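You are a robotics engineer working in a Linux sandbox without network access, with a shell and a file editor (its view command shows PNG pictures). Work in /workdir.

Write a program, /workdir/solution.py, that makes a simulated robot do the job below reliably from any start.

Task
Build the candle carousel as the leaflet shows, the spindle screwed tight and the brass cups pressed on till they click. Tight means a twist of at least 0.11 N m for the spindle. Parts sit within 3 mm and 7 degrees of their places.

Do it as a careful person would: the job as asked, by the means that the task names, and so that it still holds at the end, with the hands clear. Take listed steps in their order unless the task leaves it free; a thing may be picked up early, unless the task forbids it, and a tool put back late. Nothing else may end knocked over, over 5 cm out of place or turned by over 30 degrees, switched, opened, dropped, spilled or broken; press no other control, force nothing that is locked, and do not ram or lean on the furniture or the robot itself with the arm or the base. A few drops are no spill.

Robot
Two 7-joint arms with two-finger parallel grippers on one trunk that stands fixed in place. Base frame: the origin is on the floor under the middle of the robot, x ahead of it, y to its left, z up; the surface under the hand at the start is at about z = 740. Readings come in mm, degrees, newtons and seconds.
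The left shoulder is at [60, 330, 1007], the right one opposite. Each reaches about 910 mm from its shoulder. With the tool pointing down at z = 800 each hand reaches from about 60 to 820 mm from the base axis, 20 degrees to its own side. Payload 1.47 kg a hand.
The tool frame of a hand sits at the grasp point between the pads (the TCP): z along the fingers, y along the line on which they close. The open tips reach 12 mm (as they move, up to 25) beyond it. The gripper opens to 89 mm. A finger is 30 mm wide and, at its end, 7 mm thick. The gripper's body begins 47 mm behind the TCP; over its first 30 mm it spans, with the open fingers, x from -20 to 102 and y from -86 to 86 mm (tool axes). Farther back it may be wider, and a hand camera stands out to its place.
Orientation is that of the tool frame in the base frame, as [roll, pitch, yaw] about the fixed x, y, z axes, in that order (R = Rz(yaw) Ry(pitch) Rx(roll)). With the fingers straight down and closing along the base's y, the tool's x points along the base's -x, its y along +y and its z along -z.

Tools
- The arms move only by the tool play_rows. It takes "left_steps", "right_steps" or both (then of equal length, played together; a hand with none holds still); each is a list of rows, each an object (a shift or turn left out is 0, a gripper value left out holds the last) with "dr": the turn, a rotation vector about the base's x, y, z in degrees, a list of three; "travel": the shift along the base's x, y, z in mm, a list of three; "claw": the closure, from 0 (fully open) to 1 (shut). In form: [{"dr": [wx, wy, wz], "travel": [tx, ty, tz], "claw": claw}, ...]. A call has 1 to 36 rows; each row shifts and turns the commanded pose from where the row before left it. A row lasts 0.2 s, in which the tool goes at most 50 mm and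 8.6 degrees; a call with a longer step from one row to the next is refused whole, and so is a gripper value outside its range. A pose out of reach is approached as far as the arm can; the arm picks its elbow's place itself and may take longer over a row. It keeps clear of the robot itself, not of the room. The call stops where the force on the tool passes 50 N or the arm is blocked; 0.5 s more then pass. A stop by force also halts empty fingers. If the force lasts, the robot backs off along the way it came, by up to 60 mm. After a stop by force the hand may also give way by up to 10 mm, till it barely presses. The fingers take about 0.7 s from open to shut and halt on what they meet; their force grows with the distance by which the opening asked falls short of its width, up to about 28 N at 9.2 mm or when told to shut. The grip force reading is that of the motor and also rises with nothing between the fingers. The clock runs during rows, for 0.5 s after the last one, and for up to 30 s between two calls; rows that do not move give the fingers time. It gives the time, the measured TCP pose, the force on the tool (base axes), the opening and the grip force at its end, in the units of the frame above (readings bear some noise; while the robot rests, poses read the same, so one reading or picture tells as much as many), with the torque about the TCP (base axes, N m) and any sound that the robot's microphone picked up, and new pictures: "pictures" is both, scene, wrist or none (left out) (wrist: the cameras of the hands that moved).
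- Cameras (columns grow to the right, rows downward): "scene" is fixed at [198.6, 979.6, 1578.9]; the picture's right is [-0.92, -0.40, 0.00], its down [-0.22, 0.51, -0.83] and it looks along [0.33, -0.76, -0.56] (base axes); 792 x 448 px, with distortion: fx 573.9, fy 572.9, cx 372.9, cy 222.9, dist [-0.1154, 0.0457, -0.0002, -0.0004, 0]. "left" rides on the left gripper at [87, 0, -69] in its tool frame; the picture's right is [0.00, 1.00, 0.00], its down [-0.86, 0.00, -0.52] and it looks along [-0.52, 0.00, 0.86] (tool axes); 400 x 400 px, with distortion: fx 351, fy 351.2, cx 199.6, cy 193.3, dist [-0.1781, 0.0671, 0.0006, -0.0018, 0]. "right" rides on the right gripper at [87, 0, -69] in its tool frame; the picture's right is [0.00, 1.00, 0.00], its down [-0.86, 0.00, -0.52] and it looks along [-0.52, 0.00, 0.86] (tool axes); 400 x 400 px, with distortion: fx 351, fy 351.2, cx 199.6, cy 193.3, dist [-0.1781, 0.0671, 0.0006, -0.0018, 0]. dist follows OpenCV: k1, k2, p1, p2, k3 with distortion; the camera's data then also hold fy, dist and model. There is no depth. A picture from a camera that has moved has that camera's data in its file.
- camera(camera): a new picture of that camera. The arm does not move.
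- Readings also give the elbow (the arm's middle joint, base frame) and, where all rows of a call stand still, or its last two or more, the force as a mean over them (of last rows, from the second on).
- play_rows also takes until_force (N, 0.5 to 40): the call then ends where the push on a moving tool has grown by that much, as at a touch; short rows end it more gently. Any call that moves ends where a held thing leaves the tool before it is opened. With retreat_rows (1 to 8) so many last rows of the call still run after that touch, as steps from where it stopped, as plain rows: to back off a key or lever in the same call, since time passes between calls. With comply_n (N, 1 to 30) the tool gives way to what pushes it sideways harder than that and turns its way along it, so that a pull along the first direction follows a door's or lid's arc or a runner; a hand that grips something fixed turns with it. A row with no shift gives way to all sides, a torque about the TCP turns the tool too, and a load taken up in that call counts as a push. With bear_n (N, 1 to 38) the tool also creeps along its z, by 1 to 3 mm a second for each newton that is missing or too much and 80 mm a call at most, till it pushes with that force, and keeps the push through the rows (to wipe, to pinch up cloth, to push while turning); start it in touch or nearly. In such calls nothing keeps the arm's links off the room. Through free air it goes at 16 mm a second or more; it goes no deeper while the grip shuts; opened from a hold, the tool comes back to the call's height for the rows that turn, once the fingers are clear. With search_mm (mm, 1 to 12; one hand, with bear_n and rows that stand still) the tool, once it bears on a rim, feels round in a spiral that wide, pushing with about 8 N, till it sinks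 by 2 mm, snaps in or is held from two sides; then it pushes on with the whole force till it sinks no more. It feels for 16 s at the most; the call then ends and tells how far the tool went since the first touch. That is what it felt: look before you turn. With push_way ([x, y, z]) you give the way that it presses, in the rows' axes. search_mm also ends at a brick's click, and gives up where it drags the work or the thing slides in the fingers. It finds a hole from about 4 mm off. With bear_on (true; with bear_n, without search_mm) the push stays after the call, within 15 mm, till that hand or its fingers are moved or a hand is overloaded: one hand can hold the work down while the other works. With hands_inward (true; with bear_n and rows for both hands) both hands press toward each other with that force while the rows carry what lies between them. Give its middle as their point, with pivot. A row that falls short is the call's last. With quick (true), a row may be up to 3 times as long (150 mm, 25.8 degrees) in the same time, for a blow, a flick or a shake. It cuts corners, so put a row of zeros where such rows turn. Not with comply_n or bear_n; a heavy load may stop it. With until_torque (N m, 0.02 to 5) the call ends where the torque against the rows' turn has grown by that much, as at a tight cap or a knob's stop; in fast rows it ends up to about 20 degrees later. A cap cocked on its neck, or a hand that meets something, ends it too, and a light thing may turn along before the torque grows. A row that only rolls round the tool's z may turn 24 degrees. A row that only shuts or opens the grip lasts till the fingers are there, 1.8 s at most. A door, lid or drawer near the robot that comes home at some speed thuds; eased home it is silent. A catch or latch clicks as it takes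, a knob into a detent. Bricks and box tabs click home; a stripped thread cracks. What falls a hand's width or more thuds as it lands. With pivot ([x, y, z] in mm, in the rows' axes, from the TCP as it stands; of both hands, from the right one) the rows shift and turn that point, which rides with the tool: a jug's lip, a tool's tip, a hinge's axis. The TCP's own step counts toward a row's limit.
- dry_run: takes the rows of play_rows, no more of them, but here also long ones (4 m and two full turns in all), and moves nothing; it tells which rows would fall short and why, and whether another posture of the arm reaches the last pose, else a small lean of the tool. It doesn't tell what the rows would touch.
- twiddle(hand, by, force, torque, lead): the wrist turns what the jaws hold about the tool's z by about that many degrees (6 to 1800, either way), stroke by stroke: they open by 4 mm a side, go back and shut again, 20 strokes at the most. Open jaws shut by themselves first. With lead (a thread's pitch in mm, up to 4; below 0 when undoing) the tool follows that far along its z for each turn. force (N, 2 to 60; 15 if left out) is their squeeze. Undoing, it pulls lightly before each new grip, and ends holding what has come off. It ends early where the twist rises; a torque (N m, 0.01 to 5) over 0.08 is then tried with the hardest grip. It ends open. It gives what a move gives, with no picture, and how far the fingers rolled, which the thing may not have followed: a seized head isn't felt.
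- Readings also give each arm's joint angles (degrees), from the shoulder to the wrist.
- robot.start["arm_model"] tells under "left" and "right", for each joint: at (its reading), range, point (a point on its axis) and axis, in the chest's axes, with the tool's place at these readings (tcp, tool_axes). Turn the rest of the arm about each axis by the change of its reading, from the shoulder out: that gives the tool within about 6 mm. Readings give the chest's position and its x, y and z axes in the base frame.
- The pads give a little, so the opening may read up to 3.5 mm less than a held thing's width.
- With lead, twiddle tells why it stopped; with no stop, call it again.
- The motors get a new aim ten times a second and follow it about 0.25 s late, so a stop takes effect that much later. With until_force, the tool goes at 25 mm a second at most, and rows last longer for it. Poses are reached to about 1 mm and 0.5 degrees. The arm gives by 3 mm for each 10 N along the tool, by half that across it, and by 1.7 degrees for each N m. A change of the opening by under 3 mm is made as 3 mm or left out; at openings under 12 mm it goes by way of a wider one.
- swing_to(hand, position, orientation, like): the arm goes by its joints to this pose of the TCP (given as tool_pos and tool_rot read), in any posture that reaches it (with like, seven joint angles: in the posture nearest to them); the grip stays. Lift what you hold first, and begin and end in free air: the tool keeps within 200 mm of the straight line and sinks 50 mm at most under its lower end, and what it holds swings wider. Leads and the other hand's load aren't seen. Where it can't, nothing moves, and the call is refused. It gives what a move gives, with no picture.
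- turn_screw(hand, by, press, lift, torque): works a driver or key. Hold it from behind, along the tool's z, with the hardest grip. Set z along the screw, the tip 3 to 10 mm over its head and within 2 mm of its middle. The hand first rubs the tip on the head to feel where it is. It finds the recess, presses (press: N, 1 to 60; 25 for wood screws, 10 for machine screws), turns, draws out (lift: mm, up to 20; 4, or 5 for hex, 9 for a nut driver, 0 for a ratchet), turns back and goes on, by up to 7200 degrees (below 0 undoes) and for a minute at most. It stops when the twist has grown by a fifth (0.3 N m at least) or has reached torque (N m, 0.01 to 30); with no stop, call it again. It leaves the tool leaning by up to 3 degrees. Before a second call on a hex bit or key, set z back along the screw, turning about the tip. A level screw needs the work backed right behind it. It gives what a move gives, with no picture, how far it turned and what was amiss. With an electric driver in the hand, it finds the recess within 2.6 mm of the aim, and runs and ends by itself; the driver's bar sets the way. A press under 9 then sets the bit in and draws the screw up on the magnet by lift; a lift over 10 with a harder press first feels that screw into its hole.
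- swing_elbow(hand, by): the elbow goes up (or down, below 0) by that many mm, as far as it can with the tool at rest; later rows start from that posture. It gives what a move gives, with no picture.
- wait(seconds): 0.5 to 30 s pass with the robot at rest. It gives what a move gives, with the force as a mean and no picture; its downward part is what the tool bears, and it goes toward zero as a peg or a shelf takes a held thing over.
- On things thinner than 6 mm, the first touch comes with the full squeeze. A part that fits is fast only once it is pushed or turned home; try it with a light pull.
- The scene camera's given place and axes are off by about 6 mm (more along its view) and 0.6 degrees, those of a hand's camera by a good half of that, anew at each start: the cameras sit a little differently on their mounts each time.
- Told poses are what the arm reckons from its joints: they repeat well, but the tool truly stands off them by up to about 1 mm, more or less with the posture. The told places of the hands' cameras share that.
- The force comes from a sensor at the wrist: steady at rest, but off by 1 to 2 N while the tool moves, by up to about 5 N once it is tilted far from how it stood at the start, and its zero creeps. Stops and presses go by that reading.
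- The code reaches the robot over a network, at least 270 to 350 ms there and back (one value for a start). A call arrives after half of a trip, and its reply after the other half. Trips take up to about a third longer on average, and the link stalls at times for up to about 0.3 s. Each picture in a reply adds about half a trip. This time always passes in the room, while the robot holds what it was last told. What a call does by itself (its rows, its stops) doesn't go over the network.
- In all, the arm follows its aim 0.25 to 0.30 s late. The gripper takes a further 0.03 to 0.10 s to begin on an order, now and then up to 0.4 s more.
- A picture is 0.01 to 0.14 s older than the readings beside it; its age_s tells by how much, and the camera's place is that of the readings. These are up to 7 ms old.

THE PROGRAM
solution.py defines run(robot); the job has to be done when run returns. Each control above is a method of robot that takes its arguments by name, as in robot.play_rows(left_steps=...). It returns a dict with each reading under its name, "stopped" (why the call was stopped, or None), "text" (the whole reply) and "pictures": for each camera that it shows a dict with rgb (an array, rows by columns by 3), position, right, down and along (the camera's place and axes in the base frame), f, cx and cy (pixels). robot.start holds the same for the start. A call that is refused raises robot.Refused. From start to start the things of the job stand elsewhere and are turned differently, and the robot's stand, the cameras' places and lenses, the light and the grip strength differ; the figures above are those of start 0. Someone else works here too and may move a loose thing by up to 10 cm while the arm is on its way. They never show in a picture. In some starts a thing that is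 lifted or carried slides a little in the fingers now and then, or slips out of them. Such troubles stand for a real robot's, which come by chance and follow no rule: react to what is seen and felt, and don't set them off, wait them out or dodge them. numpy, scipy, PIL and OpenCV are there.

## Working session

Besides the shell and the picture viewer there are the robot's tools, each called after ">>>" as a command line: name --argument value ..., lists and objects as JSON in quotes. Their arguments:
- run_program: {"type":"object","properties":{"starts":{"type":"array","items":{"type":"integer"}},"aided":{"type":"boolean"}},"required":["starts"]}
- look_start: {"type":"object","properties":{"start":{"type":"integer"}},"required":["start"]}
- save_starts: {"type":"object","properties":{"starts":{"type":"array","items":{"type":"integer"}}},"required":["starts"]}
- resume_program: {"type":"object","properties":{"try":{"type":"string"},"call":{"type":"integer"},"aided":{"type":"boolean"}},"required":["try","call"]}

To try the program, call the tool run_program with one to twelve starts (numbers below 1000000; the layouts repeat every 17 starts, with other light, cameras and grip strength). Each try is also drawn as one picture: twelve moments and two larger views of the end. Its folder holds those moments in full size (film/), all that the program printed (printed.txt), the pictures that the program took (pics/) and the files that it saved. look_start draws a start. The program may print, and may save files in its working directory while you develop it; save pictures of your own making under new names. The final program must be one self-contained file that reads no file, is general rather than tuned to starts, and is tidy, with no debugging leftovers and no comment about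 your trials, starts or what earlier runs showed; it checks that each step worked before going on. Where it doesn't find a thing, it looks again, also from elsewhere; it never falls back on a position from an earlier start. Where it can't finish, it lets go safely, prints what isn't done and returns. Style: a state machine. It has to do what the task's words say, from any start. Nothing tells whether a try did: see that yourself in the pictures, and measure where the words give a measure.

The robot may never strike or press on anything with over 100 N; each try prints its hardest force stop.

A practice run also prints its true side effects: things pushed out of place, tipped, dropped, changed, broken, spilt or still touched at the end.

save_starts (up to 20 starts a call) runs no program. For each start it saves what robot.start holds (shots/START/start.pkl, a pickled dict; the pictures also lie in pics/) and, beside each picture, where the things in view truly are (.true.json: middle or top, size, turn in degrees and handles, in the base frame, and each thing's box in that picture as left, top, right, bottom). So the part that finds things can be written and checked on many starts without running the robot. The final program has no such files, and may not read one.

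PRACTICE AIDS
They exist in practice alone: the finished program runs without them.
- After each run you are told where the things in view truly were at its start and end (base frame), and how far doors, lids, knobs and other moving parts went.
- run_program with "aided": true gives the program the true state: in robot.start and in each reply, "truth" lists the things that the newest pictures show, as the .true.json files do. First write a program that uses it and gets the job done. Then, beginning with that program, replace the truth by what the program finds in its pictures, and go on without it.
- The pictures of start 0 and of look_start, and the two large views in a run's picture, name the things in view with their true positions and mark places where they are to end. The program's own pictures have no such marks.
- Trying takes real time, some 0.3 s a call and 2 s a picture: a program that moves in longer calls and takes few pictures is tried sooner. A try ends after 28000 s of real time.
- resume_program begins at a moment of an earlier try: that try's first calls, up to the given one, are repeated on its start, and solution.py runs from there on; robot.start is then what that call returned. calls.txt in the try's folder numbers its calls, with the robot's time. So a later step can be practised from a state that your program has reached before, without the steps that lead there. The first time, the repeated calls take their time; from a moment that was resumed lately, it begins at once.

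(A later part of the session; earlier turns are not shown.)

```bash
cd /workdir/dev; cat m0_head.py m1a_solid.py m1b_parts.py
```

```text
"""Builds the candle carousel: base, spindle, cups, candles, hub and six vanes, in the leaflet's order."""
import contextlib
import copy
import heapq
import itertools
import math

import cv2
import numpy as np
from scipy.sparse.csgraph import dijkstra
from scipy.spatial import ConvexHull, cKDTree
from scipy.spatial.transform import Rotation

# ---------------------------------------------------------------- geometry

EX, EY, EZ = np.eye(3)
TABLE = 740.0
HANDS = ("left", "right")
OTHER = {"left": "right", "right": "left"}
DOWN = np.diag([-1.0, 1.0, -1.0])


def norm(v, axis=-1):
    return np.linalg.norm(v, axis=axis)


def unit(v):
    v = np.asarray(v, float)
    return v / np.maximum(norm(v), 1e-9)[..., None]


def turn(vector):
    """Rotation matrix of a rotation vector in degrees."""
    return Rotation.from_rotvec(np.asarray(vector, float), degrees=True).as_matrix()


def turn_of(matrix):
    return Rotation.from_matrix(matrix).as_rotvec(degrees=True)


def rot_about(axis, degrees):
    a, i, j = np.radians(degrees), (axis + 1) % 3, (axis + 2) % 3
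    R = np.zeros(np.shape(a) + (3, 3))
    R[..., axis, axis], R[..., i, i], R[..., j, j], R[..., j, i], R[..., i, j] = 1, np.cos(a), np.cos(a), np.sin(a), -np.sin(a)
    return R


def rot_y(degrees):
    return rot_about(1, degrees)


def rot_z(degrees):
    return rot_about(2, degrees)


def angle(a, b):
    return np.degrees(np.arccos(np.clip((unit(a) * unit(b)).sum(-1), -1, 1)))


def heading(v):
    return math.degrees(math.atan2(v[1], v[0]))


def wrap(degrees, period=360):
    return (degrees + period / 2) % period - period / 2


def align(a, b):
    """Smallest rotation that takes direction a to direction b."""
    axis = np.cross(a, b)
    if norm(axis) < 1e-9:
        axis = np.cross(a, [0.3, 0.5, 0.8])
    return turn(unit(axis) * angle(a, b))


def pose(position=(0, 0, 0), rotation=None):
    T = np.eye(4)
    T[:3, 3] = position
    if rotation is not None:
        T[:3, :3] = rotation
    return T


def inv(T):
    return np.linalg.inv(T)


def put(T, points):
    return np.asarray(points, float) @ T[:3, :3].T + T[:3, 3]


def shifted(T, by):
    return pose(by) @ T


def turned(T, rotation, about):
    return pose(about - rotation @ about, rotation) @ T


def apart(A, B):
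    """Distance (mm) and turn (degrees) between two poses."""
    return norm(A[:3, 3] - B[:3, 3]), norm(turn_of(A[:3, :3] @ B[:3, :3].T))


# ---------------------------------------------------------------- shapes of the parts and of the hand

GREY, WOOD, WALNUT, RED, GOLD, BLACK = range(6)


class Solid:
    """A convex piece of one material. Only the outlines of crisp pieces are matched to pictures."""

    def __init__(self, corners, material, crisp=True):
        self.corners, self.material, self.crisp = np.asarray(corners, float), material, crisp
        self.hull = ConvexHull(self.corners)
        self.planes = np.unique(self.hull.equations.round(5), axis=0)
        self.middle = self.corners.mean(0)
        self.radius = norm(self.corners - self.middle).max()

    def distance(self, points):
        """Distance of points from the piece (at least); below zero inside."""
        return (points @ self.planes[:, :3].T + self.planes[:, 3]).max(-1)

    def cast(self, eye, rays):
        depth = np.full(len(rays), np.inf)
        close = np.flatnonzero(norm(np.cross(rays, self.middle - eye)) < self.radius * norm(rays))
        closing = rays[close] @ self.planes[:, :3].T
        reach = -(self.planes[:, :3] @ eye + self.planes[:, 3]) / np.where(closing == 0, 1e-12, closing)
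        enter = np.where(closing < 0, reach, 0).max(1)
        leave = np.where(closing >= 0, reach, np.inf).min(1)
        depth[close] = np.where(enter < leave, enter, np.inf)
        return depth


def box(xs, ys, zs, material=BLACK, crisp=True):
    return Solid(list(itertools.product(xs, ys, zs)), material, crisp)


def lathe(profile, material, at=(0, 0, 0), crisp=True):
    """A convex turned piece from (radius, height) pairs."""
    a = np.linspace(0, 2 * np.pi, 64 if max(profile)[0] > 30 else 28, endpoint=False)
    rings = [np.c_[r * np.cos(a), r * np.sin(a), np.full(len(a), z)] for r, z in profile]
    return Solid(np.concatenate(rings) + at, material, crisp)


def cast(eye, shapes, rays):
    """Depth, material and solid number of what each ray meets first among (solids, pose) shapes."""
    depth = np.full(len(rays), np.inf)
    material = np.full(len(rays), GREY)
    number = np.full(len(rays), -1)
    if not len(rays):
        return depth, material, number
    count, ahead = itertools.count(), unit(unit(rays).mean(0))
    widest = angle(rays, ahead).max()
    for solids, T in shapes:
        origin, local = (eye - T[:3, 3]) @ T[:3, :3], rays @ T[:3, :3]
        sights = np.array([solid.middle for solid in solids]) - origin
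        sizes = np.array([solid.radius for solid in solids]) / norm(sights)
        in_sight = (sizes >= 1) | (angle(sights, ahead @ T[:3, :3]) < widest + np.degrees(np.arcsin(np.minimum(sizes, 1))))
        for solid, wanted, index in zip(solids, in_sight, count):
            if wanted:
                hit = solid.cast(origin, local)
                nearer = hit < depth
                depth[nearer], material[nearer], number[nearer] = hit[nearer], solid.material, index
    return depth, material, number
def skin(solids, spacing):
    """Evenly spread surface points: position, normal, material and the area each stands for."""
    rng = np.random.default_rng(0)
    out = []
    for solid in solids:
        faces = solid.corners[solid.hull.simplices]
        areas = norm(np.cross(faces[:, 1] - faces[:, 0], faces[:, 2] - faces[:, 0])) / 2
        count = max(6, int(areas.sum() / spacing ** 2))
        face = rng.choice(len(faces), 12 * count, p=areas / areas.sum())
        points = np.einsum("nk,nkj->nj", rng.dirichlet([1, 1, 1], len(face)), faces[face])
        normals = solid.hull.equations[face, :3]
        where, chosen, gap = np.c_[points, normals * spacing], [0], np.inf
        for _ in range(count - 1):
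            gap = np.minimum(gap, norm(where - where[chosen[-1]]))
            chosen.append(gap.argmax())
        rows = np.c_[points, normals, np.full((len(face), 2), [solid.material, areas.sum() / count])][chosen]
        for other in solids:
            if other is not solid:
                rows = rows[other.distance(rows[:, :3]) > 0.01]
        out.append(rows)
    return np.concatenate(out)


def cloud_of(solids, spacing):
    points = np.concatenate([s.corners for s in solids] + [skin(solids, spacing)[:, :3]])
    return points[np.sort(np.unique((points / (0.5 * spacing)).round(), axis=0, return_index=True)[1])]


def tip_reach(opening):
    """How far the finger tips stand beyond the TCP."""
    return math.sqrt(56.9 ** 2 - (min(opening, 89) / 2 - 8.3) ** 2) - 31.5


def hand_boxes(inner, outer):
    """Middles and half sizes of boxes that hold the hand at all openings from inner to outer."""
    near, far, tip, back = inner / 2, outer / 2, max(tip_reach(inner), tip_reach(outer)), tip_reach(outer)
    spans = [((-31, 31), (-56, 56), (-100, -44)), ((-41, 41), (-56, 56), (-165, -100)),
             ((-61, -28), (-20, 20), (-124, -80)), ((69, 116), (-19, 19), (-104, -61)), ((35, 90), (-9, 9), (-130, -88))]
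    for s in (-1, 1):
        spans += [((-15.3, 15.3), (s * near, s * (far + 7.3)), (back - 45, tip)),
                  ((-9, 9), (s * near, s * (far + 13.5)), (back - 45, tip - 4)),
                  ((-17, 17), (s * near, s * (far + 21)), (-47, tip - 37)),
                  ((-9, 9), (s * near, s * (57 + 0.75 * far)), (-55 - 0.85 * far, tip - 56))]
    spans = np.array(spans, float)
    return spans.mean(2), np.ptp(spans, axis=2) / 2


def box_corners(boxes):
    return (boxes[0][:, None] + boxes[1][:, None] * np.array(list(itertools.product((-1, 1), repeat=3)))).reshape(-1, 3)


def box_points(boxes):
    """Points along all edges of the boxes."""
    out = []
    for middle, half in zip(*boxes):
        marks = np.array(list(itertools.product(*(np.linspace(-1, 1, int(h / 3.5) + 2) for h in half))))
        out.append(middle + half * marks[(abs(marks) == 1).sum(1) >= 2])
    return np.concatenate(out)


def box_gap(boxes, points):
    """Least distance from any of the points to the boxes; below zero inside."""
    if not len(points):
        return np.inf
    beyond = abs(points[:, None] - boxes[0]) - boxes[1]
    deepest = beyond.max(2).min()
    return deepest if deepest < 0 else math.sqrt((np.maximum(beyond, 0) ** 2).sum(2).min())


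def hand_solids(opening):
    """The hand as cameras see it; its pads are exact enough to tell a camera's place on its mount."""
    tip, y = tip_reach(opening), opening / 2
    solids = []
    for s in (-1, 1):
        edge = [(15.4, tip - 45), (15.4, tip - 1.2), (14.2, tip)]
        solids += [Solid([(a * x, s * (y + t), z) for a in (-1, 1) for t in (0.4, 7.35) for x, z in edge], BLACK),
                   box((-10, 10), (s * (y + 5), s * (y + 15)), (tip - 45, tip - 3), crisp=False),
                   box((-17, 17), (s * (y + 1), s * (y + 24)), (-50, tip - 34), crisp=False),
                   box((-9, 9), (s * (y + 10), s * (57 + 0.7 * y)), (-55 - 0.8 * y, tip - 52), crisp=False)]
    return solids + [box((-32, 32), (-55, 55), (-250, -46), crisp=False)]


LENS = pose((87, 0, -69), Rotation.from_matrix([[0, -0.855, -0.519], [1, 0, 0], [0, -0.519, 0.855]]).as_matrix())
LENS_BOX = [box((72, 112), (-15, 15), (-100, -64), crisp=False)]


class Grasp:
    """A pose of the tool in a part's frame. A fitting grasp is one with which the part can be mounted."""

    def __init__(self, tool, width, cost, fitting, play=12):
        self.tool, self.in_hand, self.width, self.cost, self.fitting = tool, inv(tool), width, cost, fitting
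        self.opening = width + play
        self.boxes = hand_boxes(width, self.opening)


def pinches(spot, closing, down, width, depth, leans, cost=0.0, fitting=True, lean_cost=0.0):
    """Grasps that come along 'down', leant about the closing line, and reach 'depth' past the spot."""
    across = np.cross(closing, down)
    for lean, flip in itertools.product(leans, (1, -1)):
        axes = turn(closing * lean) @ np.array([across, closing, down]).T
        side = -1 if lean > 0 else 1
        corner = spot + down * depth + across * side * (15 - abs(lean) / 3)
        tcp = corner - axes @ [15 * side, 0, tip_reach(width)]
        yield Grasp(pose(tcp, axes * [flip, flip, 1]), width, cost + lean_cost * abs(lean), fitting)


def askew(grasp, spot, rotation, cost):
    """The same grasp with the tool turned off square: the closing pads bring a light part into line."""
    other = Grasp(turned(grasp.tool, rotation, spot), grasp.width, grasp.cost + cost, False, 12 + 0.55 * norm(turn_of(rotation)))
    other.in_hand = grasp.in_hand
    return other


def directions(count):
    k = np.arange(count) + 0.5
    z = 1 - 2 * k / count
    return np.c_[np.sqrt(1 - z * z) * np.cos(2.39996 * k), np.sqrt(1 - z * z) * np.sin(2.39996 * k), z]


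def all_round(attitudes, step):
    return np.array([rot_z(a) @ attitude for attitude in attitudes for a in np.arange(0, 360, step)])


class Kind:
    """A sort of part: its shape, the material and point it is found by, how it may rest and be held,
    and how deep its foot goes onto or into its host."""

    def __init__(self, name, solids, key, anchor, rests, grasps, depth, foot=(0, 0, 0), turned_part=True, grain=4.0):
        self.name, self.solids, self.key, self.rests, self.round = name, solids, key, np.array(rests), turned_part
        self.anchor, self.foot, self.depth = np.array(anchor, float), np.array(foot, float), depth
        self.stands = name in ("base", "cup", "hub")
        self.cloud = cloud_of(solids, grain)
        self.hull = self.cloud[ConvexHull(self.cloud).vertices]
        self.reach = norm(self.hull - self.anchor).max()
        self.skin = skin(solids, math.sqrt(sum(s.hull.area for s in solids) / 130))
        self.spins = [pose(rotation=rot_z(a)) for a in range(0, 360, 20)] if turned_part else [np.eye(4)]
        self.grasps = [g for g in grasps if box_gap(hand_boxes(g.opening - 11, g.opening), put(inv(g.tool), self.cloud)) > 0]
        for grasp in self.grasps:
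            end_on = angle(put(grasp.tool, LENS[:3, 3]) - self.foot, EZ)
            grasp.cost += 0.8 * max(0.0, 26 - float(end_on)) * grasp.fitting


BASE_TOP, STUD_CIRCLE, CUP_FLOOR, PIN_FOOT, HUB_SEAT = 22.0, 55.0, 9.5, 157.0, 168.3
HUB_TOP, SLOT_INNER, SLOT_DEPTH, TAB = 44.0, 22.0, 17.5, 21.6
STUDS = [rot_z(a) @ EX * STUD_CIRCLE + EZ * BASE_TOP for a in (0, 120, 240)]
SLOTS = [pose(rotation=rot_z(a)) @ pose((SLOT_INNER, 0, HUB_TOP - SLOT_DEPTH + TAB)) for a in range(0, 360, 60)]
UPRIGHT, OVERTURNED = np.eye(3), rot_y(180)
PITCH = turn(EX * 30.15)


def base_kind():
    solids = [lathe([(84.7, 4), (84.7, 15.9), (78.5, BASE_TOP)], WALNUT),
              lathe([(2.9, BASE_TOP), (2.9, 31.8), (1.9, 33)], GOLD)]
    solids += [lathe([(2.3, 0), (2.3, 4.5), (1.3, 5.5)], GOLD, stud) for stud in STUDS]
    solids.append(lathe([(70, 0), (70, 4)], BLACK, crisp=False))
    grasps = pinches(EZ * 28, EY, -EZ, 6, 4, (0, 15, 30, 45), lean_cost=0.2)
    return Kind("base", solids, WALNUT, (0, 0, BASE_TOP), [UPRIGHT], grasps, 0, grain=6)


def spindle_kind():
    solids = [lathe([(15.8, 0), (15.8, 13), (7, 22.2)], WOOD), lathe([(6.9, 22.2), (6.9, 125.5)], WOOD),
              lathe([(6.9, 125.5), (12.8, 130), (12.8, 146), (6.8, 151)], WOOD), lathe([(6.8, 151), (6.8, PIN_FOOT)], WOOD),
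              lathe([(2.2, PIN_FOOT), (2.2, 188), (1, 190)], GOLD)]
    grasps = []
    for height, cost in ((65, 0), (45, 2), (85, 3)):
        grasps += pinches(EZ * height, EY, EX, 14, 9, (0, 20, -20, 40, -40), cost, False, 0.05)
    grasps += pinches(EZ * 138, EY, -EZ, 26, 10, (0,))
    return Kind("spindle", solids, WOOD, (0, 0, 75), [UPRIGHT, *all_round([rot_y(91.3)], 6)], grasps, 11)


def cup_kind():
    solids = [lathe([(18, 0), (18.9, 1.5), (18.9, 9)], GOLD), lathe([(11.4, 9), (11.4, 24)], GOLD)]
    grasps = [*pinches(EZ * 17, EY, -EZ, 23, 7, (0, 10, 20, 30, 40, 50, 65), lean_cost=0.15),
              *pinches(EZ * 17, EY, -EZ, 23, 7, (80, 90), 12, fitting=False),
              *pinches(EZ * 4, EY, -EZ, 38, 2, (0, 20, 40), 15, fitting=False),
              *pinches(EZ * 4, EY, EZ, 38, 4, (0, 20, 40, 60, 80), 10, fitting=False)]
    return Kind("cup", solids, GOLD, (0, 0, 10), [UPRIGHT, OVERTURNED, *all_round([rot_y(116), rot_y(90)], 20)], grasps, 5.5, grain=3)


def candle_kind():
    solids = [lathe([(6.9, 0), (6.9, 57.5), (2.7, 64.5)], GOLD)]
    grasps = [*pinches(EZ * 45, EY, -EZ, 14, 13, (0, 10, 20, 30, 45), lean_cost=0.1),
              *pinches(EZ * 43, EY, EX, 14, 5, (50, 35, 20), 6),
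              *pinches(EZ * 14, EY, EX, 14, 5, (0, -20, -40, 20), 8, fitting=False),
              *pinches(EZ * 43, EY, EX, 14, 5, (0, -25), 8, fitting=False)]
    return Kind("candle", solids, GOLD, (0, 0, 35), [UPRIGHT, *all_round([rot_y(90)], 12)], grasps, 24 - CUP_FLOOR, grain=3)


def hub_kind():
    solids = [lathe([(46.9, 21.8), (47.9, 22.8), (47.9, HUB_TOP - 1), (46.9, HUB_TOP)], WOOD),
              lathe([(8.9, HUB_TOP), (8.9, 59.6), (4.5, 64)], RED), lathe([(17, 0), (17, 21.8)], WOOD, crisp=False)]
    grasps = [*pinches(EZ * 53, EY, -EZ, 18, 7, (0, 15, 30, 45, 60), lean_cost=0.2),
              *pinches(EZ * 12, EY, EZ, 34, 7, (0, 25, 50, 70), 12, fitting=False),
              *pinches(EZ * 33 - EX * 36, EZ, EX, 22, 10, (0, 30), 15, fitting=False)]
    rests = [UPRIGHT, *all_round([rot_y(a) for a in (35, 90, 155)], 20)]
    return Kind("hub", solids, WOOD, (0, 0, 35), rests, grasps, 190 - HUB_SEAT, grain=5)


def vane_kind():
    blade = [(x, s * w, t) for x, w in ((32, 7.9), (83.4, 18.8), (92.5, 8.9)) for s in (-1, 1) for t in (-1.1, 1.1)]
    solids = [box((0, 35.6), (-1.9, 1.9), (0, 21.7), WOOD), box((0, 19.8), (-1.9, 1.9), (-TAB, 0), WOOD),
              Solid(np.array(blade) @ PITCH.T + EZ * 12.9, RED)]
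    grasps = list(pinches(np.array([13.0, 0, 12]), EY, -EZ, 4, 9, (0, 15, 30, -15, -30), lean_cost=0.1))
    edge, face = PITCH[:, 1], PITCH[:, 2]
    for side, (x, depth, cost) in itertools.product((1, -1), ((72, 6, 0), (72, 0, 3), (60, 3, 4), (80, 2, 4), (80, -6, 8))):
        spot = np.array([x, 0, 12.9])
        for grasp in pinches(spot, face, edge * side, 2.2, depth, range(-75, 76, 15), cost, False, 0.04):
            grasps.append(grasp)
            if x == 72 or depth < 0:
                grasps += [askew(grasp, spot, turn(grasp.tool[:3, axis] * a), 0.5 * abs(a))
                           for axis, a in itertools.product((0, 2), (-30, -15, 15, 30))]
    rests = all_round([UPRIGHT] + [rot_y(-10) @ turn(EX * a) for a in (90, -90, 60, -60, 120, -120)], 15)
    return Kind("vane", solids, RED, (65, 0, 12.9), rests, grasps, SLOT_DEPTH, (10, 0, -TAB), False, 3)


BASE, SPINDLE, CUP, CANDLE, HUB, VANE = base_kind(), spindle_kind(), cup_kind(), candle_kind(), hub_kind(), vane_kind()
KIT = {BASE: 1, CANDLE: 3, HUB: 1, VANE: 6, SPINDLE: 1, CUP: 3}


# ---------------------------------------------------------------- the workplace, measured from the candle rack


class Room:
    """The bolted racks, and the walls, leaflets and other kit that the arms have to keep off."""

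    RACKS = [box((-15.8, 15.8), (-67.5, 67.5), (0, 22), WOOD), box((106.5, 141.5), (-585, -295), (0, 23.4), WOOD)]
    LEAFLETS = [Solid([(x, y, z) for y in ys for x, z in ((188, 0), (366, 270), (385, 0))], GREY, False)
                for ys in ((-368, 58), (333, 770))]
    OTHER_KIT = [box((62, 100), (178, 340), (0, 48), GREY, False), box((72, 90), (186, 330), (0, 165), GREY, False),
                 box((-128, 0), (243, 350), (0, 24), GREY, False), box((-150, 160), (385, 800), (0, 130), GREY, False)]
    RIGHT_WALL, BACK_WALL = -750.0, 388.0
    HOLES = [(0, y, 5) for y in (-50, 0, 50)]

    def __init__(self, T):
        self.pose = T
        self.cloud = put(T, cloud_of(self.RACKS, 5))

    def gap(self, points):
        """Distance of each point from walls, leaflets and the other kit."""
        local = put(inv(self.pose), points)
        gaps = [local[..., 1] - self.RIGHT_WALL, self.BACK_WALL - local[..., 0]]
        return np.min(gaps + [solid.distance(local) for solid in self.LEAFLETS + self.OTHER_KIT], axis=0)

    def screens(self):
        return [(self.RACKS + self.LEAFLETS + self.OTHER_KIT, self.pose)]
```

```bash
cd /workdir/dev; cat m2_view.py m2b_fit.py
```

```text
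# ---------------------------------------------------------------- pictures


def ramp(x, zero, one):
    return np.clip((x - zero) / (one - zero), 0, 1)


class View:
    """One picture: where its camera stood, and how much each pixel looks like each material."""

    def __init__(self, picture, name, screens, doubt, mount=None, white=None):
        self.name, self.screens, self.doubt, self.drift = name, screens, doubt, np.zeros(3)
        axes = np.array([picture[k] for k in ("right", "down", "along")], float).T
        self.told = pose(picture["position"], Rotation.from_matrix(axes).as_matrix())
        self.place(np.eye(4) if mount is None else mount)
        self.f = np.array([picture["f"], picture.get("fy", picture["f"])], float)
        self.centre = np.array([picture["cx"], picture["cy"]], float)
        self.dist = np.array(picture.get("dist", [0] * 5), float)
        image = cv2.GaussianBlur(np.asarray(picture["rgb"], np.float32), (0, 0), 0.7)
        self.size = np.array(image.shape[1::-1])
        self.white = self.table_colour(image) if white is None else white
        image = image / self.white.astype(np.float32)
        self.image = image / np.float32(np.percentile(image[..., 1], 60))
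        self.maps = self.materials()

    def place(self, mount):
        self.pose = self.told @ mount
        self.eye = self.pose[:3, 3]

    def table_colour(self, image):
        grid = np.mgrid[4:self.size[0]:6, 4:self.size[1]:6].reshape(2, -1).T
        pixels = image[grid[:, 1], grid[:, 0]]
        spots = self.on_level(grid, TABLE)
        plain = (np.ptp(pixels, axis=1) < 0.3 * pixels.max(1)) & (pixels[:, 1] > 0.6 * np.median(pixels[:, 1]))
        table = plain & (abs(spots[:, 0] - 520) < 260) & (abs(spots[:, 1]) < 470)
        pixels = pixels[table if table.sum() > 100 else plain]
        return np.median(pixels / pixels[:, 1:2], axis=0)

    def materials(self):
        r, g, b = np.moveaxis(self.image, -1, 0)
        rich = (r - b) / (r + 0.04)
        hue = np.degrees(np.arctan2(g - b, r - g))
        tinted = ramp(rich, 0.14, 0.28) * ramp(r - b, 0.04, 0.09)
        maps = np.empty(r.shape + (6,), np.float32)
        maps[..., RED] = tinted * ramp(hue, 19, 11) * ramp(hue, -40, -25)
        maps[..., WALNUT] = tinted * ramp(hue, 12, 19) * ramp(hue, 43, 37) * ramp(rich, 0.72, 0.62)
        maps[..., WOOD] = tinted * ramp(hue, 35, 42) * ramp(hue, 80, 68) * ramp(rich, 0.68, 0.58)
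        maps[..., GOLD] = ramp(rich, 0.54, 0.66) * ramp(hue, 28, 40) * ramp(r - b, 0.06, 0.14)
        maps[..., GOLD] = np.maximum(maps[..., GOLD], tinted * ramp(hue, 66, 74) * ramp(hue, 125, 110) * ramp(g, 1.0, 1.3))
        maps[..., BLACK] = (1 - tinted) * ramp(g, 0.62, 0.45)
        maps[..., GREY] = (1 - tinted) * ramp(g, 0.3, 0.5)
        return maps

    def flat(self, points):
        """Points on the ideal picture plane, and their depths."""
        local = (points - self.eye) @ self.pose[:3, :3]
        return local[..., :2] / np.maximum(local[..., 2:], 1.0), local[..., 2]

    def distort(self, xy):
        k1, k2, p1, p2 = self.dist[:4]
        x, y = np.moveaxis(np.clip(xy, -2, 2), -1, 0)
        rr = x * x + y * y
        gain = 1 + rr * (k1 + k2 * rr)
        bent = np.stack([x * gain + 2 * p1 * x * y + p2 * (rr + 2 * x * x),
                         y * gain + 2 * p2 * x * y + p1 * (rr + 2 * y * y)], -1)
        return bent * self.f + self.centre

    def pixels(self, points):
        xy, depth = self.flat(np.asarray(points, float))
        return np.where(depth[..., None] > 10, self.distort(xy), -99.0)

    def within(self, pixels, margin=2):
        return ((pixels >= margin) & (pixels <= self.size - 1 - margin)).all(-1)

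    def directions(self, xy):
        return np.c_[xy, np.ones(len(xy))] @ self.pose[:3, :3].T

    def rays(self, pixels):
        ideal = cv2.undistortPoints(((np.reshape(pixels, (-1, 2)) - self.centre) / self.f)[:, None], np.eye(3), self.dist)
        return self.directions(ideal[:, 0])

    def on_level(self, pixels, z):
        rays = self.rays(pixels)
        return self.eye + rays * ((z - self.eye[2]) / np.minimum(rays[:, 2], -1e-3))[:, None]

    @staticmethod
    def sample(image, pixels):
        flat = pixels.reshape(-1, 2).astype(np.float32)
        rows = np.zeros((-(-len(flat) // 512) * 512, 2), np.float32)
        rows[:len(flat)] = flat
        out = cv2.remap(image, rows.reshape(-1, 512, 2), None, cv2.INTER_LINEAR, borderMode=cv2.BORDER_REPLICATE)
        return out.reshape(len(rows), -1)[:len(flat)].reshape(pixels.shape[:-1] + image.shape[2:])

    def shows(self, points, screens):
        """Which of the points lie in the picture with nothing in front of them."""
        flat = points.reshape(-1, 3)
        clear = cast(self.eye, self.screens + screens, flat - self.eye)[0] > 1
        return (clear & self.within(self.pixels(flat))).reshape(points.shape[:-1])

    def outline(self, solids, T, screens, spacing=4.0):
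        """Visible points where a model's material ends: model points, picture normals, materials, origins."""
        found = []
        for index, solid in enumerate(solids):
            xy, depth = self.flat(put(T, solid.corners))
            if not solid.crisp or depth.min() < 12:
                continue
            a = cv2.convexHull(xy.astype(np.float32) * 1000, returnPoints=False)[:, 0]
            b = np.roll(a, -1)
            side = xy[b] - xy[a]
            ends = np.cumsum(norm(side) * self.f[0])
            marks = np.arange(0.5, max(8, min(150, int(ends[-1] / spacing))))
            marks *= ends[-1] / len(marks)
            k = np.searchsorted(ends, marks)
            share = 1 - (ends[k] - marks) / (norm(side[k]) * self.f[0])
            normal = unit(side[k][:, ::-1] * [1, -1])
            normal *= np.sign((normal * (xy[a[k]] - xy.mean(0))).sum(1))[:, None]
            points = solid.corners[a[k]] + share[:, None] * (solid.corners[b[k]] - solid.corners[a[k]])
            found.append(np.c_[points, normal, np.full(len(k), solid.material), np.full(len(k), index), a[k], b[k], share])
        if not found:
            return np.zeros((0, 10))
        found = np.concatenate(found)
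        found = found[self.within(self.pixels(put(T, found[:, :3])), 4)]
        xy = self.flat(put(T, found[:, :3]))[0]
        step = found[:, 3:5] / self.f[0]
        shapes = [(solids, T)] + list(screens)
        inner = cast(self.eye, shapes, self.directions(xy - 0.3 * step))
        outer = cast(self.eye, shapes, self.directions(xy + 2.0 * step))
        depth = self.flat(put(T, found[:, :3]))[1]
        clear = (outer[0] > depth - 1) | (outer[2] < len(solids))
        return found[(inner[2] == found[:, 6]) & (outer[1] != found[:, 5]) & clear]

    def edges(self, outline, T, reach):
        """For each outline point, the offset (pixels) to the matching edge in the picture, or nan."""
        steps = np.arange(-reach - 3, reach + 3.1, 0.5)
        xy = self.flat(put(T, outline[:, :3]))[0]
        pixels = self.distort(xy[:, None] + outline[:, None, 3:5] * steps[None, :, None] / self.f[0])
        colour = self.sample(self.image, pixels) @ np.array([[1, 0, 0.12], [-1, 1, 0.12], [0, -1, 0.12]])
        member = np.zeros(pixels.shape[:2])
        for material in np.unique(outline[:, 5]).astype(int):
            rows = outline[:, 5] == material
            member[rows] = self.sample(np.ascontiguousarray(self.maps[..., material]), pixels[rows])
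        slope = norm(np.roll(colour, 1, 1) - np.roll(colour, -1, 1))
        inside = np.maximum(np.roll(member, 2, 1), np.roll(member, 4, 1))
        fall = np.clip(inside - np.minimum(np.roll(member, -3, 1), np.roll(member, -5, 1)), 0, 1)
        peak = (slope >= np.roll(slope, 1, 1)) & (slope > np.roll(slope, -1, 1)) & (abs(steps) <= reach)
        merit = np.sqrt(slope) * fall * peak * (fall > 0.3) * self.within(pixels) * np.exp(-0.5 * (steps / reach) ** 2)
        rows, k = np.arange(len(outline)), np.clip(merit.argmax(1), 1, len(steps) - 2)
        before, at, after = (slope[rows, k + d] for d in (-1, 0, 1))
        offset = steps[k] + 0.25 * (after - before) / np.maximum(2 * at - before - after, 1e-9)
        return np.where(merit[rows, k] > 0.04, offset, np.nan)

    def slopes(self, points, normals):
        """How fast points move along their picture normals (pixels per mm), as base-frame vectors."""
        xy, depth = self.flat(points)
        return np.c_[normals, -(normals * xy).sum(1)] @ self.pose[:3, :3].T * (self.f[0] / depth)[:, None]


# ---------------------------------------------------------------- fitting shapes to pictures

LOOSE = (8.0, 8.0, 8.0, 10.0, 10.0, 10.0)
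LEVEL = (8.0, 8.0, 0.6, 0.15, 0.15, 10.0)
FIXED = (1e-3,) * 6


class Body:
    """A shape whose pose is being fitted. 'spread' is the doubt about it along and about 'axes'.

    It shows in one picture only if that is named; with 'feet', the lowest of them likely touches the table.
    """

    def __init__(self, solids, T, spread=LOOSE, axes=None, pivot=None, only=None, feet=None):
        self.solids, self.pose, self.spread, self.only, self.feet = solids, T.copy(), np.array(spread, float), only, feet
        self.axes = np.eye(3) if axes is None else axes
        self.pivot = np.mean([s.middle for s in solids], axis=0) if pivot is None else pivot
        self.support, self.count, self.match, self.in_sight = 0.0, 0, 0.0, 0.0

    def good(self, support=0.6, count=15):
        return self.support >= support and self.count >= count

    def rate(self, kind, evidence):
        """Note how well the colours bear the pose out; returns the area that they confirm."""
        confirmed, self.in_sight = weigh(evidence, kind.skin, self.pose[None, :3, :3], self.pose[None, :3, 3])[:, 0]
        self.match = confirmed / max(self.in_sight, 1)
        return confirmed


def fit(bodies, views, screens=(), reaches=(10, 6, 3, 2), datum=None, mounts=None):
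    """Move the bodies till their outlines lie on the pictures' edges.

    Each picture but the datum may shift a little, since an arm stands off its told pose. With mounts
    (a pose for each hand's camera) the cameras' places on their mounts are fitted too.
    """
    names = list(mounts or ())
    first_view, first_mount = 6 * len(bodies), 6 * len(bodies) + 4 * len(views)
    spread = np.concatenate([b.spread for b in bodies] + [[1e-3 if v is datum else v.doubt] * 3 + [0.3] for v in views]
                            + [[4, 4, 4, 0.5, 0.5, 0.5]] * len(names))
    total = np.zeros(len(spread))
    for final, reach in [(False, r) for r in reaches] + [(True, 2)]:
        rows, offsets, weights, tallies = [], [], [], np.zeros((len(bodies), 2))
        for (i, body), (j, view) in itertools.product(enumerate(bodies), enumerate(views)):
            if body.only not in (None, view):
                continue
            drift = total[first_view + 4 * j:][:4]
            view.drift = drift[:3].copy()
            T = body.pose if body.only else shifted(body.pose, drift[:3])
            hiding = list(screens) + [(b.solids, shifted(b.pose, drift[:3])) for b in bodies if b is not body and not b.only]
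            outline = view.outline(body.solids, T, [] if body.only else view.screens + hiding)
            if len(outline) < 3:
                continue
            offset = view.edges(outline, T, reach) - drift[3]
            tallies[i] += (abs(offset) < 1.3).sum(), len(offset)
            outline, offset = outline[np.isfinite(offset)], offset[np.isfinite(offset)]
            points = put(T, outline[:, :3])
            slope = view.slopes(points, outline[:, 3:5])
            row = np.zeros((len(points), len(spread)))
            row[:, 6 * i:6 * i + 6] = np.c_[slope @ body.axes, np.radians(np.cross(points - put(T, body.pivot), slope)) @ body.axes]
            if not body.only:
                row[:, first_view + 4 * j:][:, :4] = np.c_[slope, np.ones(len(points))]
            if view.name in names:
                axes = view.pose[:3, :3]
                row[:, first_mount + 6 * names.index(view.name):][:, :6] = \
                    -np.c_[slope @ axes, np.radians(np.cross(points - view.eye, slope)) @ axes]
            rows.append(row)
            offsets.append(offset)
            weights.append(np.full(len(offset), 4 * min(1, 50 / max(len(offset), 1))))
        for body, (matched, count) in zip(bodies, tallies):
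            body.support, body.count = matched / max(count, 1), int(matched)
        if final or not rows:
            return
        for i, body in enumerate(bodies):
            foot = None if body.feet is None else min(put(body.pose, body.feet), key=lambda point: point[2])
            if foot is not None and foot[2] < TABLE + 1 + views[0].doubt:
                rows.append(np.zeros((1, len(spread))))
                rows[-1][0, 6 * i:6 * i + 6] = 0.5 * np.r_[EZ, np.radians(np.cross(foot - put(body.pose, body.pivot), EZ))]
                offsets.append([0.5 * (TABLE - foot[2])])
                weights.append([4 if foot[2] > TABLE - 1 else 40])
        rows, offsets, weights = np.concatenate(rows), np.concatenate(offsets), np.concatenate(weights)
        step = np.zeros(len(spread))
        for scale in (1.0, 0.6, 0.35, 0.25, 0.25):
            weighted = rows.T * (weights / (1 + ((offsets - rows @ step) / max(0.5, scale * reach)) ** 2))
            step = np.linalg.solve(weighted @ rows + np.diag(spread ** -2), weighted @ offsets - total * spread ** -2)
        total += step
        for i, body in enumerate(bodies):
            move, spin = step[6 * i:6 * i + 6].reshape(2, 3) @ body.axes.T
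            body.pose = shifted(turned(body.pose, turn(spin), put(body.pose, body.pivot)), move)
        for k, name in enumerate(names):
            move, spin = step[first_mount + 6 * k:][:6].reshape(2, 3)
            mounts[name] = mounts[name] @ pose(move, turn(spin))
        for view in views:
            if view.name in names:
                view.place(mounts[view.name])


class Evidence:
    """What speaks for and against each material at each pixel, with known things left out."""

    CELL = 3

    def __init__(self, view, known):
        self.view, self.cells = view, -(-view.size // self.CELL)[::-1]
        self.rays = view.rays((np.indices(self.cells)[::-1].reshape(2, -1).T + 0.5) * self.CELL - 0.5)
        self.depth = np.full(view.size[::-1], 1e5, np.float32)
        self.taken = np.zeros(view.maps.shape, bool)
        self.explain(view.screens + known)

    def explain(self, shapes):
        def spread(cells):
            grown = cv2.dilate(cells.reshape(*self.cells, -1).astype(np.float32), np.ones((3, 3)))
            return grown.repeat(self.CELL, 0).repeat(self.CELL, 1)[:self.view.size[1], :self.view.size[0]]

        depth, material, number = cast(self.view.eye, shapes, self.rays)
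        self.depth = np.minimum(self.depth, -spread(-np.minimum(depth, 1e5)))
        self.taken |= spread((number >= 0)[:, None] & ((material[:, None] == range(6)) | np.isin(material, (GREY, BLACK))[:, None])) > 0
        maps = self.view.maps
        self.votes = maps * np.where(self.taken, 0.5, 1.3).astype(np.float32) - 0.3 - 0.7 * maps[..., GREY:GREY + 1]
        self.free = maps * ~(self.taken | self.taken[..., WOOD:WOOD + 1])

    def seeds(self, material, height, spacing):
        """Rays through unexplained pixels of a material, about 'spacing' mm apart at that height."""
        mask = cv2.blur(np.ascontiguousarray(self.free[..., material]), (3, 3)) > 0.6
        pixels = np.argwhere(mask)[::2, ::-1].astype(float)
        if not len(pixels):
            return np.zeros((0, 3))
        spots = self.view.on_level(pixels, height)
        spots = spots[norm(spots - self.view.eye) < 1600]
        return spots[np.unique((spots / spacing).round(), axis=0, return_index=True)[1]]

    def weigh(self, surface, rotations, positions):
        """For each pose, the area (mm2) that the picture confirms less the area it denies, and the area in sight."""
        points = np.einsum("nij,kj->nki", rotations, surface[:, :3]) + positions[:, None]
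        sight = unit(np.einsum("nji,nj->ni", rotations, self.view.eye - points.mean(1)))
        area = np.maximum(sight @ surface[:, 3:6].T, 0) * surface[:, 7]
        xy, depth = self.view.flat(points)
        pixels = self.view.distort(xy)
        u, v = np.moveaxis(np.clip(pixels.round(), 0, self.view.size - 1).astype(int), -1, 0)
        area = area * self.view.within(pixels, 0) * (depth > 10) * (self.depth[v, u] > depth - 4)
        return (self.votes[v, u, surface[:, 6].astype(int)] * area).sum(1), area.sum(1)


def weigh(evidence, surface, rotations, positions):
    total = np.zeros((2, len(positions)))
    for start in range(0, len(positions), 4000):
        part = slice(start, start + 4000)
        for item in evidence:
            total[:, part] += item.weigh(surface, rotations[part], positions[part])
    return total


def polish(kind, evidence, T):
    """Random search round a pose for the best match of areas."""
    rng = np.random.default_rng(1)
    rotation, anchor = T[:3, :3], put(T, kind.anchor)
    for scale in (1.0, 0.7, 0.5, 0.35, 0.2):
        noise = rng.normal(0, scale, (160, 6)) * np.repeat([4.0, min(12, 500 / kind.reach)], 3) * (np.arange(160) > 0)[:, None]
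        rotations, anchors = turn(noise[:, 3:]) @ rotation, anchor + noise[:, :3]
        positions = anchors - rotations @ kind.anchor
        score = weigh(evidence, kind.skin, rotations, positions)[0]
        floating = (rotations[:, 2] @ kind.hull.T).min(1) + positions[:, 2] - TABLE
        score -= abs(score.max()) * np.where(floating < 0, -0.03, 0.004) * floating
        best = np.argsort(-score)[:5]
        rotation, anchor = turn(noise[best, 3:].mean(0)) @ rotation, anchors[best].mean(0)
    return pose(anchor - rotation @ kind.anchor, rotation)


def settle(kind, body, views, screens, datum=None):
    """Fit once more as standing square on the table, if the part nearly does."""
    if kind.stands and angle(body.pose[:3, 2], EZ) < 250 / kind.reach + 4 and abs(body.pose[2, 3] - TABLE) < 7:
        level = turned(body.pose, align(body.pose[:3, 2], EZ), put(body.pose, kind.anchor))
        level[2, 3] = TABLE
        square = Body(kind.solids, level, LEVEL)
        fit([square], views, screens, (6, 4, 2), datum)
        if square.support > body.support - 0.15:
            return square
    return body


def best_of(kind, evidence, screens, rotations, positions, tries):
    """Polish and fit the most promising of many resting poses; returns the body that fits best, or None."""
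    score = weigh(evidence, kind.skin, rotations, positions)[0] * np.where(kind.stands & (rotations[:, 2, 2] > 0.999), 1.25, 1)
    views, best, merit = [e.view for e in evidence], None, 0
    for _ in range(tries):
        if not len(score) or score.max() < 60:
            break
        k = score.argmax()
        anchors = positions + rotations @ kind.anchor
        alike = angle(rotations[:, :, 2], rotations[k, :, 2]) < 25
        if not kind.round:
            alike &= angle(rotations[:, :, 0], rotations[k, :, 0]) < 25
        score[alike & (norm(anchors - anchors[k]) < max(15, 0.3 * kind.reach))] = -1
        body = Body(kind.solids, polish(kind, evidence, pose(positions[k], rotations[k])), feet=kind.hull)
        fit([body], views, screens, (8, 5, 3, 2))
        body = settle(kind, body, views, screens)
        confirmed = body.rate(kind, evidence) * (1.25 if kind.stands and body.pose[2, 2] > 0.999 else 1)
        if body.good(0.45) and body.match > 0.35 and confirmed * body.support > merit:
            best, merit = body, confirmed * body.support
        if best is body and body.good(0.85, 40) and body.match > 0.75:
            break
    return best


def any_attitude(kind):
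    if kind.round:
        return np.array([align(EZ, d) for d in directions(200)])
    return np.array([align(EX, d) @ turn(EX * a) for d in directions(100) for a in range(0, 360, 22)])


def search(kind, evidence, screens, near, radius, thorough=False):
    """Look for a part that rests within 'radius' of a place. Thorough: also leaning or raised in any way."""
    spacing = max(5.0, 0.12 * min(kind.reach, 60))
    found = []
    for item in evidence:
        spots = item.seeds(kind.key, TABLE + 15, spacing)
        spots = spots[norm(spots[:, :2] - near[:2]) < radius + 30]
        if not len(spots):
            continue
        sets = [(spots, kind.rests, (0, 5) if kind.name in ("candle", "vane") else (0,))]
        if thorough:
            crowd = np.array([len(n) for n in cKDTree(spots).query_ball_point(spots, 0.45 * kind.reach)], float)
            cores = []
            while crowd.max() > 1 and len(cores) < 3:
                close = norm(spots - spots[crowd.argmax()]) < 0.45 * kind.reach
                cores.append(spots[close].mean(0))
                crowd[norm(spots - cores[-1]) < 0.7 * kind.reach] = 0
            sets.append((np.reshape(cores, (-1, 3)), any_attitude(kind), (0, 10, 22)))
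        for seeds, rotations, lifts in sets:
            seeds = seeds[np.random.default_rng(2).permutation(len(seeds))[:16000 // len(rotations)]]
            heights = TABLE - (rotations[:, 2] @ (kind.hull - kind.anchor).T).min(1)
            for lift in lifts:
                rays = seeds - item.view.eye
                anchors = item.view.eye + rays[:, None] * ((heights + lift - item.view.eye[2]) / rays[:, 2:])[..., None]
                poses = np.tile(rotations, (len(seeds), 1, 1)), (anchors - rotations @ kind.anchor).reshape(-1, 3)
                score = weigh([item], kind.skin[::2], *poses)[0] - 1e6 * (norm(anchors[..., :2] - near[:2]).ravel() > radius)
                keep = np.argsort(-score)[:400]
                found.append([p[keep[score[keep] > 0]] for p in poses])
    if not found:
        return None
    rotations, positions = (np.concatenate(p) for p in zip(*found))
    return best_of(kind, evidence, screens, rotations, positions, 8 if thorough else 4)


def colour_cue(material):
    return lambda view, pixels: view.sample(np.ascontiguousarray(view.maps[..., material]), pixels)


def slot_cue(view, pixels):
    light = view.sample(np.ascontiguousarray(view.image[..., 0]), pixels)
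    return ramp(light / np.percentile(light, 70), 0.75, 0.5)


def spun_to_marks(views, screens, T, marks, span, cue):
    """The pose, turned about its z axis by up to 'span' degrees, at which its marks show best; or None."""
    turns = np.arange(-span - 6, span + 6.1, 0.5)
    spots = put(T, np.einsum("nij,kj->nki", rot_z(turns), marks))
    total, count = np.zeros((2, len(turns)))
    for view in views:
        shown = view.shows(spots + view.drift, screens)
        if shown.any():
            cues = np.zeros(shown.shape)
            cues[shown] = cue(view, view.pixels(spots[shown] + view.drift))
            total, count = total + cues.sum(1), count + shown.sum(1)
    mean = total / (count + 3)
    top = (mean - 0.0008 * abs(turns) - (abs(turns) > span)).argmax()
    if mean[top] < np.percentile(mean, 20) + 0.2:
        return None
    peak = np.maximum(mean - 0.6 * mean[top], 0) * (abs(turns - turns[top]) < 25)
    return T @ pose(rotation=rot_z(turns @ peak / peak.sum()))
```

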